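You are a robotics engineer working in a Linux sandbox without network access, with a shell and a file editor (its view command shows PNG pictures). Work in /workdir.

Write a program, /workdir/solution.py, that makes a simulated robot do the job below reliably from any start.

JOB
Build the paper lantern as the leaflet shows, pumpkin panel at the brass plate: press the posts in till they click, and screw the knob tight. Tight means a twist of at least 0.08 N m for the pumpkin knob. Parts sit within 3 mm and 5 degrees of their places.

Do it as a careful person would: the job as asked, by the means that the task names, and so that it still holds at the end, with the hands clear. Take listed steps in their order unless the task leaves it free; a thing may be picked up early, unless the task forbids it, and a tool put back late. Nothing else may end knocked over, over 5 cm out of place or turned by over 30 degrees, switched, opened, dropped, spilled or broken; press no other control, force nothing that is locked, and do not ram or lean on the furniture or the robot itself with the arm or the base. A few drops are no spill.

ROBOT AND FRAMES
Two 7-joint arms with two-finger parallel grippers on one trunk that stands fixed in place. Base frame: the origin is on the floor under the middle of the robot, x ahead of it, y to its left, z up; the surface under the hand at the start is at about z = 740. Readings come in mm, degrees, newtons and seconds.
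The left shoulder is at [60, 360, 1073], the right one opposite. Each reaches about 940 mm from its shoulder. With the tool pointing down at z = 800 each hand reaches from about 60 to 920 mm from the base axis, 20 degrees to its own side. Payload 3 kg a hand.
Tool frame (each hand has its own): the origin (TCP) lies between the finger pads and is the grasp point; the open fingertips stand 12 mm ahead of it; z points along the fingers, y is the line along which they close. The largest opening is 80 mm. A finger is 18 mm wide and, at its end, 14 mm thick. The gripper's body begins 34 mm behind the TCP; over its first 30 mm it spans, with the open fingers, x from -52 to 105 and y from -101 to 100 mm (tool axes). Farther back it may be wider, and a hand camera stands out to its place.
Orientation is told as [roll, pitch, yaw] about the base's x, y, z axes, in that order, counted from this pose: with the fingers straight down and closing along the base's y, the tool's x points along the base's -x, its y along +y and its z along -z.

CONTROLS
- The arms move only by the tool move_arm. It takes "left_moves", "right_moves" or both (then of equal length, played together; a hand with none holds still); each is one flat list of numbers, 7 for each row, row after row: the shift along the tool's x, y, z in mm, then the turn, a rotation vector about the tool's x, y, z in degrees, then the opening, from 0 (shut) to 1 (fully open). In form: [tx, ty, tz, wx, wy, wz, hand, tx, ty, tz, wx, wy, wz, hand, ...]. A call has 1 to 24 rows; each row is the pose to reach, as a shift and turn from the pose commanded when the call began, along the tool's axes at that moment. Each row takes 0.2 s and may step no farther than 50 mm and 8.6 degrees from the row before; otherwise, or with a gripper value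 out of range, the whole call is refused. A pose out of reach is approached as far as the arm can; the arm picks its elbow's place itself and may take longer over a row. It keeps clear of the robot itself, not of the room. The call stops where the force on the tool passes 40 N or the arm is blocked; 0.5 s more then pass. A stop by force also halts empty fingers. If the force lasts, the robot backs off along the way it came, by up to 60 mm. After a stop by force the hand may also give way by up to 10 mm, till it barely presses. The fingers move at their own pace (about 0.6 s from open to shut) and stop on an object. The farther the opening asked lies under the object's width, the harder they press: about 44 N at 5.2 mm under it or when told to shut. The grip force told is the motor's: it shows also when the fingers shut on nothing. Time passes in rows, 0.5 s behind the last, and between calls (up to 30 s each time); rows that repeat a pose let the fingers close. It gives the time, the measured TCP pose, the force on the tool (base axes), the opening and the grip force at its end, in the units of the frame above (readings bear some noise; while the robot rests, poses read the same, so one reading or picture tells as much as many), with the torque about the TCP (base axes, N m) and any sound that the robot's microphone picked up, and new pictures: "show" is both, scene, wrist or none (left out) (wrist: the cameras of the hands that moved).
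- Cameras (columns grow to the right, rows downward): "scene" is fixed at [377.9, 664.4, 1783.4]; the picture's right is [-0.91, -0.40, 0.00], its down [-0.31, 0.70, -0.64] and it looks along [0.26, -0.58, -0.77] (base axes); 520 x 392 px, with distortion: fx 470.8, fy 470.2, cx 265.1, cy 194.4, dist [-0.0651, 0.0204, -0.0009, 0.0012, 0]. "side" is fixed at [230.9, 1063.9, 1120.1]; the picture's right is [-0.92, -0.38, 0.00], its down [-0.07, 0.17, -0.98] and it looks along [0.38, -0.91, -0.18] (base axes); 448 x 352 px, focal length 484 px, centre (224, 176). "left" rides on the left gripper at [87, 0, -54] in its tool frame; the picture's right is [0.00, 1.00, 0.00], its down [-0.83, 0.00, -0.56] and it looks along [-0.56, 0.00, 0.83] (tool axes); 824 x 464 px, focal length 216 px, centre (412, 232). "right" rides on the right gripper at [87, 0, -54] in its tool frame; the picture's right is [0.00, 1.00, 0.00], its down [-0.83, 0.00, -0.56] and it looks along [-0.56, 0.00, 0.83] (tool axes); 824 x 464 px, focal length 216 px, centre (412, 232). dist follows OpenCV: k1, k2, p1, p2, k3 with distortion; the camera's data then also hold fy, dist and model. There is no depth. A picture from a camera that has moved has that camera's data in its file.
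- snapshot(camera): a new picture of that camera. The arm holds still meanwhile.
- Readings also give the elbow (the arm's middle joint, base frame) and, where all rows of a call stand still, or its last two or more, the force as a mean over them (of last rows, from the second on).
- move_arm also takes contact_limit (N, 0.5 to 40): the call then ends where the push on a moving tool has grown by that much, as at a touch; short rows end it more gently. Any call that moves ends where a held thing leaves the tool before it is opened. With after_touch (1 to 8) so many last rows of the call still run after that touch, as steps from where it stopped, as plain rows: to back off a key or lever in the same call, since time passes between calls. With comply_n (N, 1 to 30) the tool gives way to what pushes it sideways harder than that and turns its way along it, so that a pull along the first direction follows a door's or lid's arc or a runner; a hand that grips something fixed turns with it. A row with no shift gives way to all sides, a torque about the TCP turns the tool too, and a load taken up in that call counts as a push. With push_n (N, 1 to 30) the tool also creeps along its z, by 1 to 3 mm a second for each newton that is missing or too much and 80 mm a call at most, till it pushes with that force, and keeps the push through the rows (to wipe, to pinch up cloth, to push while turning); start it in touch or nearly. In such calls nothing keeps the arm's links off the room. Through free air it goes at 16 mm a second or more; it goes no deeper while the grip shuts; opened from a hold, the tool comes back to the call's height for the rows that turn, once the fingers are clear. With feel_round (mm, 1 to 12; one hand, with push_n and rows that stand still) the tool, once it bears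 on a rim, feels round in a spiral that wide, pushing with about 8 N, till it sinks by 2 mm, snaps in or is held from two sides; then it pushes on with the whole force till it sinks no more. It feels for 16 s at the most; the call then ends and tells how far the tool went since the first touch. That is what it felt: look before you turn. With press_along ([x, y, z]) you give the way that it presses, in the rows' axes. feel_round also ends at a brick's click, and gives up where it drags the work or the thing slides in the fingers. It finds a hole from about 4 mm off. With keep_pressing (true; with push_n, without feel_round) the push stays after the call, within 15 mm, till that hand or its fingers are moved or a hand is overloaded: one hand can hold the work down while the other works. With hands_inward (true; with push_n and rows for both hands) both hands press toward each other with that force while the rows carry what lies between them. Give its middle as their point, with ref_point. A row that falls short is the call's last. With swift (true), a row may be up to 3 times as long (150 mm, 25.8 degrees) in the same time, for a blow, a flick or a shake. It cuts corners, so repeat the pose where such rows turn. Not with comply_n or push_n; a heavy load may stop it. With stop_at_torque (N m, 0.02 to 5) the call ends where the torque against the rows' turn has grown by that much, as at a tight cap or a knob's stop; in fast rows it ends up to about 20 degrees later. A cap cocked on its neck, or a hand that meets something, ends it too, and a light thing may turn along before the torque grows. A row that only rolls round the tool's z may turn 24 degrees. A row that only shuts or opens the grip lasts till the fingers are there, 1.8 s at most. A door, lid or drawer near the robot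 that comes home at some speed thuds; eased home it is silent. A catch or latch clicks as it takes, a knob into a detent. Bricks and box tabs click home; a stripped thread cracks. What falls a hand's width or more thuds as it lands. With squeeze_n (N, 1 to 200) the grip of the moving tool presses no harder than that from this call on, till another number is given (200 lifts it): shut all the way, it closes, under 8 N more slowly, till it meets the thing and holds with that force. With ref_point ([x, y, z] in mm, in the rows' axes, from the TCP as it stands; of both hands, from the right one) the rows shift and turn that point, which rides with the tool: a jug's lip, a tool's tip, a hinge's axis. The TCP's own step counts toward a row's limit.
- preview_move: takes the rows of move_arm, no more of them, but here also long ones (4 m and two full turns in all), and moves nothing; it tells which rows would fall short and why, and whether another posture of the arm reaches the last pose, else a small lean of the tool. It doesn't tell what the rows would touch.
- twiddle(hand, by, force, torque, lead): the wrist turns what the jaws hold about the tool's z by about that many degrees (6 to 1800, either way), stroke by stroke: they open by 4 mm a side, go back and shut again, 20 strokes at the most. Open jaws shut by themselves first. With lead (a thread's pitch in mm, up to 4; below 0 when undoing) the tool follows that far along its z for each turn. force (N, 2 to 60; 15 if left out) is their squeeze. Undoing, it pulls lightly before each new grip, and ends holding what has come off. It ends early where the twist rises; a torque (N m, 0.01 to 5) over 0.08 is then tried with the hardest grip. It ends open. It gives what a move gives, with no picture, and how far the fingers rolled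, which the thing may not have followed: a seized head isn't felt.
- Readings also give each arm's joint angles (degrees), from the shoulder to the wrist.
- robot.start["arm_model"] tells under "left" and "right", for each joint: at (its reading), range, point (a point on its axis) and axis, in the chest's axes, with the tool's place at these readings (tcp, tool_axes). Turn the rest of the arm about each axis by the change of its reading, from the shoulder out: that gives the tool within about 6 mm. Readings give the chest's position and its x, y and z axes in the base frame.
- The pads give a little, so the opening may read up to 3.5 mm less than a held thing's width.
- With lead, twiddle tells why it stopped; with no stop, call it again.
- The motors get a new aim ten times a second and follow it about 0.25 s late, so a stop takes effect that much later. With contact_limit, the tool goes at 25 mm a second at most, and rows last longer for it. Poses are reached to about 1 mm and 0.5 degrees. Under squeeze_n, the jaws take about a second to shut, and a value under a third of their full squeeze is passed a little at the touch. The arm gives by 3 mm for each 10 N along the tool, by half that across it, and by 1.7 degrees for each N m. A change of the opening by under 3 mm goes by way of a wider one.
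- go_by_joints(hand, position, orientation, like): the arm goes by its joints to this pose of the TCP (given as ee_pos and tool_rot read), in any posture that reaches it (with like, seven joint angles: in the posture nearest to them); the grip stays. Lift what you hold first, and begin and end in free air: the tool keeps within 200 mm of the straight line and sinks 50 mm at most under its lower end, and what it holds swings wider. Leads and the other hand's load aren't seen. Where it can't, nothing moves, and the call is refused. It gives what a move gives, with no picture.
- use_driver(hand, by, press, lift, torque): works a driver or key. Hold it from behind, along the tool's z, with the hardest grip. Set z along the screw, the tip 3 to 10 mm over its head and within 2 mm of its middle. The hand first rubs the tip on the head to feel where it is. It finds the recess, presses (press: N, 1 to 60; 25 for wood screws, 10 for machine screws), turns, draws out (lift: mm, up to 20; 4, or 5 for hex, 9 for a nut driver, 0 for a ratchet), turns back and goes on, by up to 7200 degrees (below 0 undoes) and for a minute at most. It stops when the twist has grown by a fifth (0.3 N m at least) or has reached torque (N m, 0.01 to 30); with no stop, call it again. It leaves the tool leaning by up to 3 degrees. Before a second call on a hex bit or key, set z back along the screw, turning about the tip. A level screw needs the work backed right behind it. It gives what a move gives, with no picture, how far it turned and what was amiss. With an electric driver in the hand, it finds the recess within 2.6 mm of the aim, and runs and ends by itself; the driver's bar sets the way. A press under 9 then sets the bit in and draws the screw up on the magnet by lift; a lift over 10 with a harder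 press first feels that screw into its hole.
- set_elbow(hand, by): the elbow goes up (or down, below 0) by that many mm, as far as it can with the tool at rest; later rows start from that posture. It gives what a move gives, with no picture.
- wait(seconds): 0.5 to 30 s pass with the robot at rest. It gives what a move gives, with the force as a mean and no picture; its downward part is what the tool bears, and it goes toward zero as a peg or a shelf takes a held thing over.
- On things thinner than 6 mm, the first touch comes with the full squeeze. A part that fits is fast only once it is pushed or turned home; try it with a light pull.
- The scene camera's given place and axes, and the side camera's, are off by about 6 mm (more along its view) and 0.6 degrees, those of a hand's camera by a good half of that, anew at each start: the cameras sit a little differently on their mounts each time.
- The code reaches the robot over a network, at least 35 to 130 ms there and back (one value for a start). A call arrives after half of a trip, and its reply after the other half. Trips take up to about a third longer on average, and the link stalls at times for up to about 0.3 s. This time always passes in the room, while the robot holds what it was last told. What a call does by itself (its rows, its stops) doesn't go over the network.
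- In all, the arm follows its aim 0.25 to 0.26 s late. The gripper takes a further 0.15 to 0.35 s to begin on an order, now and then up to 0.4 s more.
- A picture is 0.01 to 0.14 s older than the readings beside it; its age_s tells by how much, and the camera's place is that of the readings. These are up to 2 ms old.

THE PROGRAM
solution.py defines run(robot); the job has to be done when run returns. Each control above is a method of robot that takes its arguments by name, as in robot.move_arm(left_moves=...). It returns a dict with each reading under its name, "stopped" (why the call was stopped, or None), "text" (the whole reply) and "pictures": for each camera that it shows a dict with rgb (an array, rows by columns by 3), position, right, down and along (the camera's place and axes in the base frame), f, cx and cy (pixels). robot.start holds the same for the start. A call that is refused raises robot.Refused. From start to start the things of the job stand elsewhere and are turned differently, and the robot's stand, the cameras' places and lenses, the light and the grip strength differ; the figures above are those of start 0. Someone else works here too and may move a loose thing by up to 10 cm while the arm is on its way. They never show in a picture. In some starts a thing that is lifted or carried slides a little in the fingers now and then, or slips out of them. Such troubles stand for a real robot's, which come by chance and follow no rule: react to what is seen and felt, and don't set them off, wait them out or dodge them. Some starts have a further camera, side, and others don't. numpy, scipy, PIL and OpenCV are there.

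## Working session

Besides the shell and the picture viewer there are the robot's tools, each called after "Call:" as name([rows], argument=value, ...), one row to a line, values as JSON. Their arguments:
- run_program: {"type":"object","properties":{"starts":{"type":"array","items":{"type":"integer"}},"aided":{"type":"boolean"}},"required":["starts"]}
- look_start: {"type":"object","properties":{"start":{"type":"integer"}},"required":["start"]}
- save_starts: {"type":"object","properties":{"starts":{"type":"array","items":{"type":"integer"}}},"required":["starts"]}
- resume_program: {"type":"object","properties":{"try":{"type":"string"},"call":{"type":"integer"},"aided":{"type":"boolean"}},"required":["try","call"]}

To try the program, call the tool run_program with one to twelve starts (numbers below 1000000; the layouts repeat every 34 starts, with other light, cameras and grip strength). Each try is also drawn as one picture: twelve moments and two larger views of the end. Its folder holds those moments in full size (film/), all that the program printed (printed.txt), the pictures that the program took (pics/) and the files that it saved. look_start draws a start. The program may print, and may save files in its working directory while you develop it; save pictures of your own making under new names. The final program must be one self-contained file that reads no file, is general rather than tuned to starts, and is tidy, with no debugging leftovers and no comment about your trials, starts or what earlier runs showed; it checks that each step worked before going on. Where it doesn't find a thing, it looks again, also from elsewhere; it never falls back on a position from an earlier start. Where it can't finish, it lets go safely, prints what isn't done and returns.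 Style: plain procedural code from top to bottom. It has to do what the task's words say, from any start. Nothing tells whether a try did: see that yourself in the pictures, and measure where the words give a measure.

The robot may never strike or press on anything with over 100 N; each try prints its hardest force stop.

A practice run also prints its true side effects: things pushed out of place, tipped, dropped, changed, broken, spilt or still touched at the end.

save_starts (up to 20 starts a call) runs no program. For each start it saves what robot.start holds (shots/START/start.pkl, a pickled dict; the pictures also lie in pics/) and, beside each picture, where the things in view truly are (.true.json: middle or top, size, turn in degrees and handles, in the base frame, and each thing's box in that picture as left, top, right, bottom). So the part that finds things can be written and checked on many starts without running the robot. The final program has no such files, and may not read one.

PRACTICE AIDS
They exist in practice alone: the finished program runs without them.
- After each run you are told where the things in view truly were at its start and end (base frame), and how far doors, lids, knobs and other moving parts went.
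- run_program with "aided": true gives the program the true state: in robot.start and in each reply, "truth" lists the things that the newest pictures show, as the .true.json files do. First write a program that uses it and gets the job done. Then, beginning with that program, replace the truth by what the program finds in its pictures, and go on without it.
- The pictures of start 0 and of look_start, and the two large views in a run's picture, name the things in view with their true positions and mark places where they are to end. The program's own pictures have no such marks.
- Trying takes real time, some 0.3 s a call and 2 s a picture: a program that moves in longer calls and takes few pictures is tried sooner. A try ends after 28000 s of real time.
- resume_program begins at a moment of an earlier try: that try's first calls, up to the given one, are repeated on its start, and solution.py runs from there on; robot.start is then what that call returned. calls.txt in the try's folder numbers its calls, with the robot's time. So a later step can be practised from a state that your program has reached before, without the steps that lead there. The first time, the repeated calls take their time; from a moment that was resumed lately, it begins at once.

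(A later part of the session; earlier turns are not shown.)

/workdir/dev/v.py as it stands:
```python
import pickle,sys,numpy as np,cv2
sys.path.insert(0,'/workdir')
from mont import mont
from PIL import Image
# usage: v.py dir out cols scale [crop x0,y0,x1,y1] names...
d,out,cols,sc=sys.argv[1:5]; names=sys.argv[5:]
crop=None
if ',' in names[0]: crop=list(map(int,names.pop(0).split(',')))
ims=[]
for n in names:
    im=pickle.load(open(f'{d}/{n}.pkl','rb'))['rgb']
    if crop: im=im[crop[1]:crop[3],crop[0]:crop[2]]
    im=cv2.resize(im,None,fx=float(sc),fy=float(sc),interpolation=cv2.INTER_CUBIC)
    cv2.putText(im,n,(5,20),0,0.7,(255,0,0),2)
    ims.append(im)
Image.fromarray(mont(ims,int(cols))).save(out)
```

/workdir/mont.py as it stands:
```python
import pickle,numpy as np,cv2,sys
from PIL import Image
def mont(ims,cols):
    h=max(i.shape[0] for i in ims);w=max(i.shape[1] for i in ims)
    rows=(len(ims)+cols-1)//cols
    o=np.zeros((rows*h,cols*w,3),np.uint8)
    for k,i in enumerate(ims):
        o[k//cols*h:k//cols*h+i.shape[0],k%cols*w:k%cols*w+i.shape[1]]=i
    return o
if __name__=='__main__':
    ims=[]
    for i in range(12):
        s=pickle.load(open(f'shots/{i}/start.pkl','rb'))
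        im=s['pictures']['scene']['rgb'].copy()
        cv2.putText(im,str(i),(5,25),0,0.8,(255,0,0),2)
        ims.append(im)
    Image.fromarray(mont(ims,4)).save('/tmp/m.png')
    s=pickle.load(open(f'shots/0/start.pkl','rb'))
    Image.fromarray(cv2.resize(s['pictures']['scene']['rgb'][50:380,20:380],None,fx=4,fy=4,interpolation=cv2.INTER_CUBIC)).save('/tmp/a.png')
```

View /tmp/a.png

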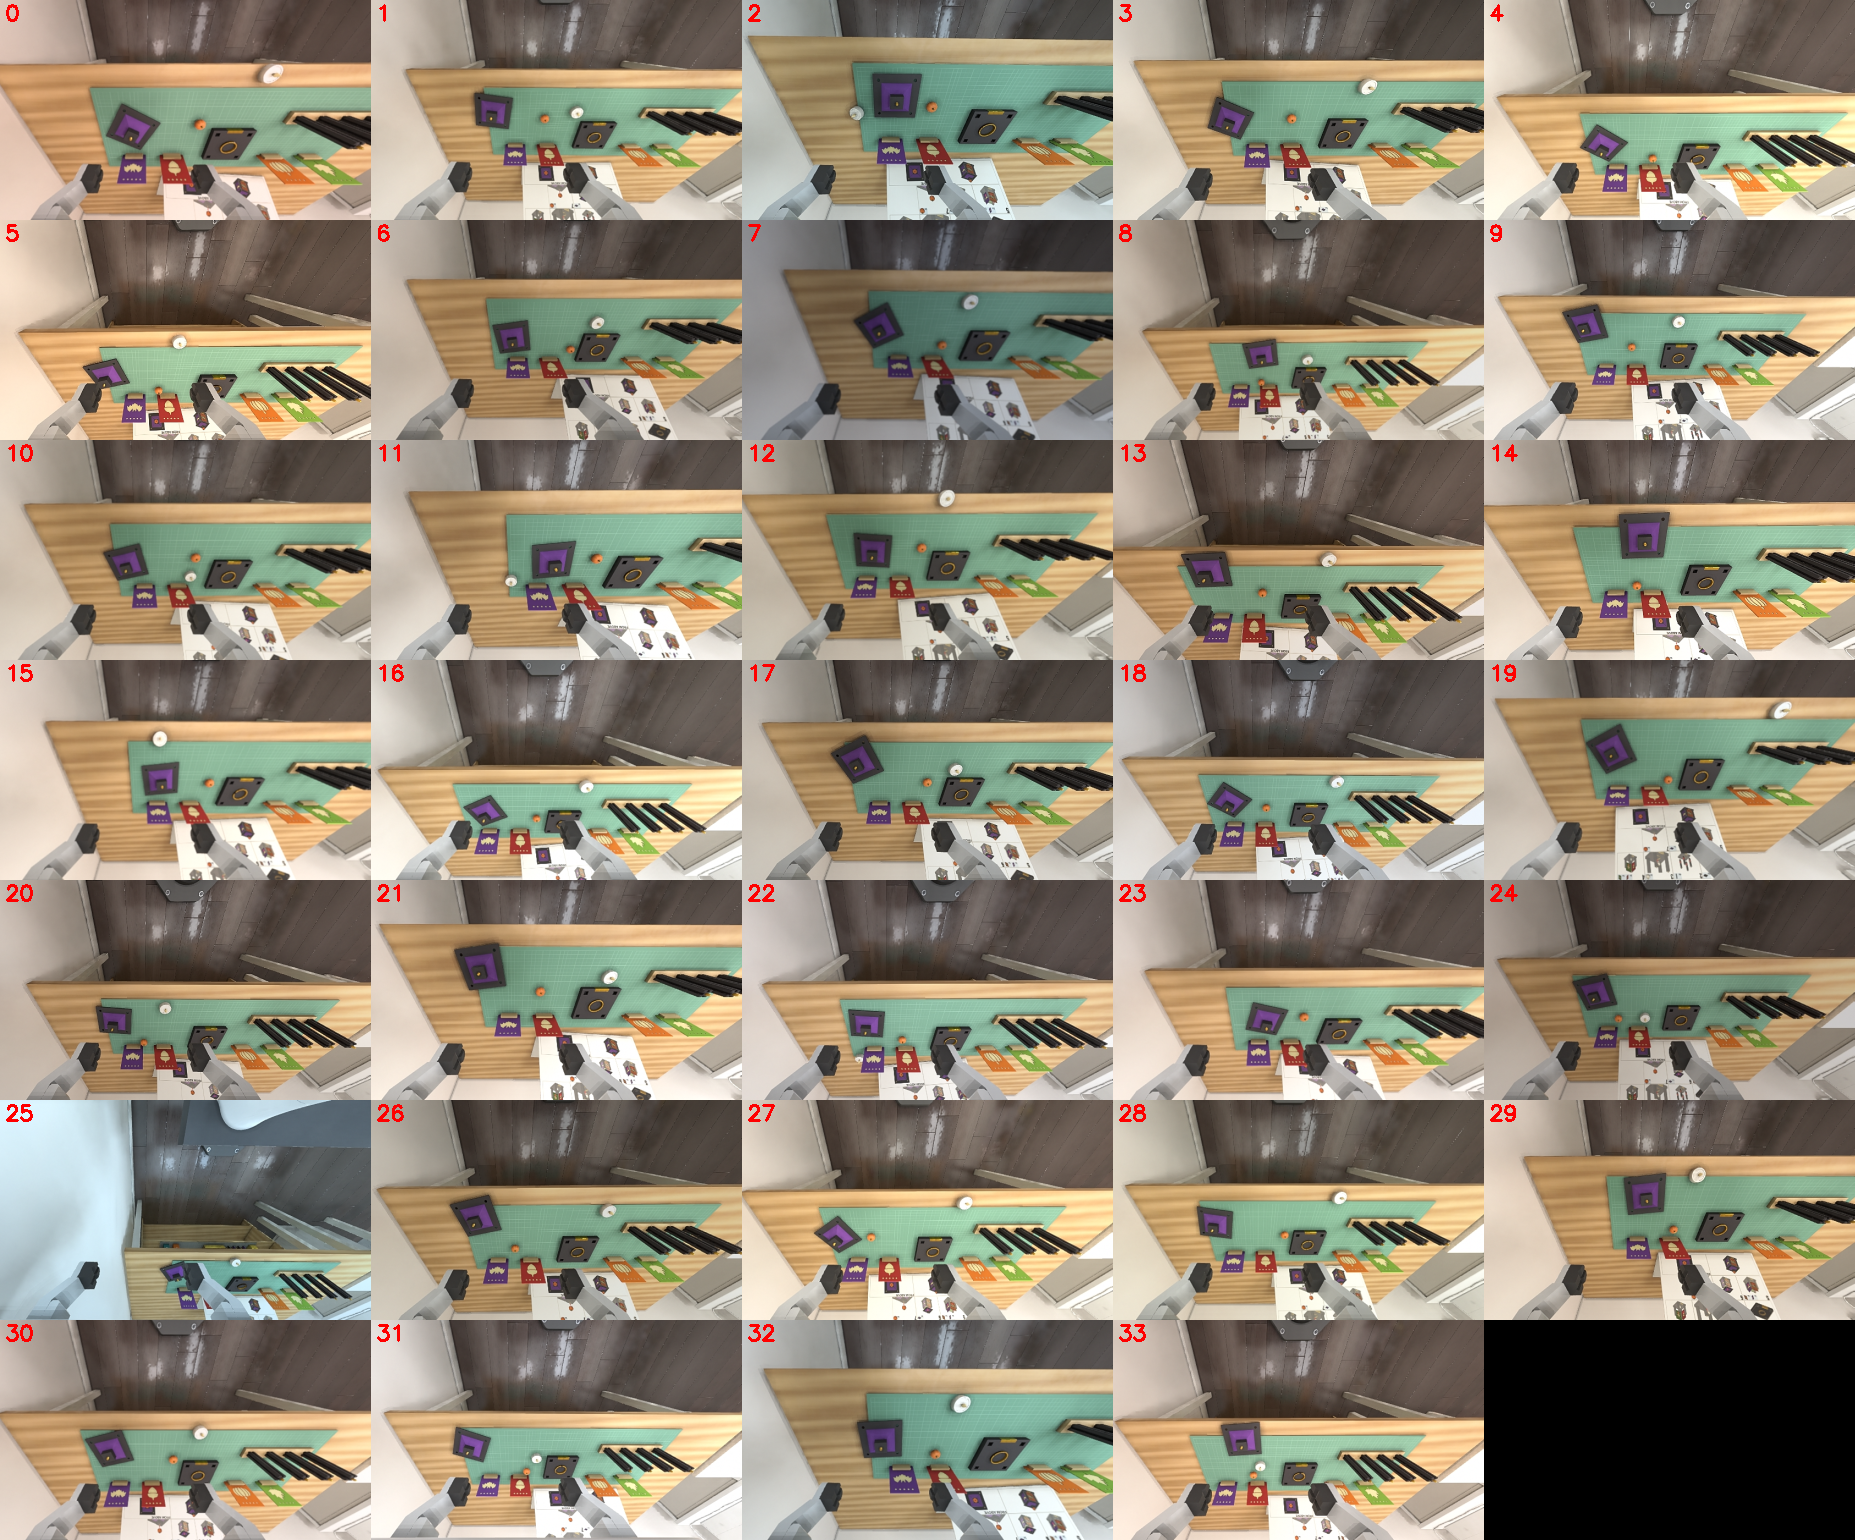

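```bash
cd /workdir; df -h . | tail -1; du -sh runs; python3 - <<'EOF'
import pickle,numpy as np
s=pickle.load(open('shots/0/start.pkl','rb'))
print(s['text'])
for h in('left','right'):
    m=s['arm_model'][h]
    for k,v in m.items():
        if isinstance(v,list) and isinstance(v[0],dict):
            for j in v: print(h,j)
        else: print(h,k,v)
p=pickle.load(open('runs/012_start0/hand4.pkl','rb'))
print(p['reading']['text'])
for t in p['truth']: print(t)
EOF
ls runs/012_start0/pics | head -5
```

```text
/dev/vda        252G  1.8G   80G   3% /
248M	runs
time_s: 0.0
left_ee_pos: [369.4, 644.1, 1048.0]
left_tool_rot: [0.0, 0.0, 0.0]
left_ft_force: [0.0, 0.8, 0.3]
left_ft_torque: [0.01, 0.0, 0.0]
left_width: 80.2
left_finger_force: 0.0
left_joint angles: [-38.9, -20.7, -3.5, 144.0, -1.5, 56.6, -41.4]
left_elbow: [29.7, 342.1, 1398.2]
right_ee_pos: [617.0, -266.1, 987.9]
right_tool_rot: [0.0, 0.0, 0.0]
right_ft_force: [-0.8, -0.5, -0.1]
right_ft_torque: [-0.02, 0.01, -0.03]
right_width: 80.2
right_finger_force: 0.0
right_joint angles: [4.7, 8.3, 5.0, 120.9, -0.9, 50.8, 10.3]
right_elbow: [185.8, -340.0, 1374.9]
chest position: [0.1, -0.1, 1073.0]
chest axes: [[1.0, -0.0004, 0.0], [0.0004, 1.0, 0.0], [0.0, 0.0, 1.0]]
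left at [-38.92, -20.66, -3.53, 144.04, -1.49, 56.59, -41.4]
left range [[-164.0, 164.0], [-99.0, 99.0], [-164.0, 164.0], [6.0, 174.0], [-164.0, 164.0], [-33.0, 179.0], [-209.0, 119.0]]
left point [[60.0, 360.0, 0.0], [60.0, 360.0, 0.0], [-26.8, 289.9, 295.7], [30.0, 342.3, 324.7], [303.1, 585.9, 182.1], [303.1, 585.9, 182.1], [369.1, 644.1, 75.1]]
left axis [[0.0, 0.0, -1.0], [-0.6282, 0.778, 0.0], [0.2745, 0.2217, -0.9357], [-0.6718, 0.7404, -0.0217], [-0.6262, -0.552, 0.5506], [-0.6613, 0.7502, 0.0], [0.0, -0.0001, 1.0]]
left slides [False, False, False, False, False, False, False]
left tcp [369.1, 644.1, -24.9]
left tool_axes [[-1.0, 0.0001, 0.0], [0.0001, 1.0, 0.0001], [0.0, 0.0001, -1.0]]
right at [4.73, 8.32, 4.99, 120.93, -0.93, 50.78, 10.28]
right range [[-164.0, 164.0], [-99.0, 99.0], [-164.0, 164.0], [6.0, 174.0], [-164.0, 164.0], [-33.0, 179.0], [-209.0, 119.0]]
right point [[60.0, -360.0, 0.0], [60.0, -360.0, 0.0], [105.6, -356.2, 312.7], [186.0, -342.4, 300.8], [530.4, -281.4, 121.9], [530.4, -281.4, 121.9], [617.0, -265.8, 14.9]]
right axis [[0.0, 0.0, 1.0], [-0.0824, 0.9966, 0.0], [0.1443, 0.0119, 0.9895], [-0.1679, 0.9857, 0.0126], [0.7624, 0.138, -0.6323], [-0.178, 0.984, 0.0], [0.0001, 0.0001, -1.0]]
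right slides [False, False, False, False, False, False, False]
right tcp [617.0, -265.8, -85.1]
right tool_axes [[-1.0, 0.0004, -0.0001], [0.0004, 1.0, 0.0001], [0.0001, 0.0001, -1.0]]
time_s: 15.5
left_ee_pos: [560.7, 229.7, 1039.5]
left_tool_rot: [0.0, -56.1, -90.0]
left_ft_force: [0.9, 0.4, 0.1]
left_ft_torque: [-0.02, 0.0, 0.01]
left_width: 80.2
left_finger_force: 0.0
left_joint angles: [-2.8, 0.6, 1.2, 130.4, 62.2, 69.6, -126.4]
left_elbow: [144.4, 364.4, 1389.3]
right_ee_pos: [559.8, 39.8, 920.3]
right_tool_rot: [0.2, 0.0, -179.8]
right_ft_force: [-0.7, 0.2, 0.9]
right_ft_torque: [0.02, 0.0, -0.02]
right_width: 54.9
right_finger_force: 0.0
right_joint angles: [0.3, 33.7, 43.1, 104.9, -28.6, 52.9, -123.7]
right_elbow: [285.0, -300.6, 1302.3]
right joints allow a turn about the tool's z of: [260.0, -100.0]
chest position: [0.1, -0.1, 1073.0]
chest axes: [[1.0, 0.0, 0.0], [0.0, 1.0, 0.0], [0.0, 0.0, 1.0]]
{'name': 'battery tea light', 'centre': [578.0, 15.0, 759.0], 'size': [38.0, 38.0, 37.0], 'yaw': 50.0, 'tilt': 0, 'foot_top_z': [740.0, 777.0]}
{'name': 'pumpkin lantern panel', 'centre': [845.0, 165.0, 800.0], 'size': [83.0, 3.0, 108.0], 'yaw': -90.0, 'tilt': 0, 'foot_top_z': [746.0, 854.0]}
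{'name': 'bat lantern panel', 'centre': [845.0, -305.0, 800.0], 'size': [83.0, 3.0, 108.0], 'yaw': -90.0, 'tilt': 0, 'foot_top_z': [746.0, 854.0]}
{'name': 'leaf lantern panel', 'centre': [845.0, 295.0, 800.0], 'size': [83.0, 3.0, 108.0], 'yaw': -90.0, 'tilt': 0, 'foot_top_z': [746.0, 854.0]}
{'name': 'acorn lantern panel', 'centre': [845.0, -175.0, 800.0], 'size': [83.0, 3.0, 108.0], 'yaw': -90.0, 'tilt': 0, 'foot_top_z': [746.0, 854.0]}
{'name': 'lantern roof', 'centre': [734.0, -306.0, 771.0], 'size': [124.0, 124.0, 51.0], 'yaw': 150.0, 'tilt': 0, 'foot_top_z': [746.0, 797.0]}
{'name': 'corner post', 'centre': [690.0, 335.0, 812.0], 'size': [18.0, 18.0, 128.0], 'yaw': -90.0, 'tilt': 0, 'foot_top_z': [748.0, 876.0]}
{'name': 'corner post', 'centre': [690.0, 273.0, 812.0], 'size': [18.0, 18.0, 128.0], 'yaw': -90.0, 'tilt': 0, 'foot_top_z': [748.0, 876.0]}
{'name': 'corner post', 'centre': [690.0, 211.0, 812.0], 'size': [18.0, 18.0, 128.0], 'yaw': -90.0, 'tilt': 0, 'foot_top_z': [748.0, 876.0]}
{'name': 'corner post', 'centre': [690.0, 149.0, 812.0], 'size': [18.0, 18.0, 128.0], 'yaw': -90.0, 'tilt': 0, 'foot_top_z': [748.0, 876.0]}
{'name': 'pumpkin knob', 'centre': [710.0, -111.0, 760.0], 'size': [29.0, 29.0, 28.0], 'yaw': -132.0, 'tilt': 0, 'foot_top_z': [746.0, 774.0]}
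{'name': 'lantern project board', 'centre': [760.0, -5.0, 754.0], 'size': [800.0, 300.0, 28.0], 'yaw': -90.0, 'tilt': 0, 'foot_top_z': [740.0, 768.0]}
{'name': 'lantern foot', 'centre': [790.0, -5.0, 757.0], 'size': [124.0, 124.0, 22.0], 'yaw': -90.0, 'tilt': 0, 'foot_top_z': [746.0, 768.0]}
000_left.json
000_left.png
000_right.json
000_right.png
000_scene.json
```

```bash
cd /workdir; python3 dev/v.py runs/006_start0 /tmp/a.png 3 2 262,60,562,410 pg0 over0 after0 after3 tea0 tea2 tea4 leaf0 leaf1; python3 dev/v.py runs/006_start0 /tmp/b.png 3 2 262,60,562,410 acor2 leaf2 leaf3 leaf4 pump0 pump2 pump3 pump4 roof2
```

```text
(no output)
```

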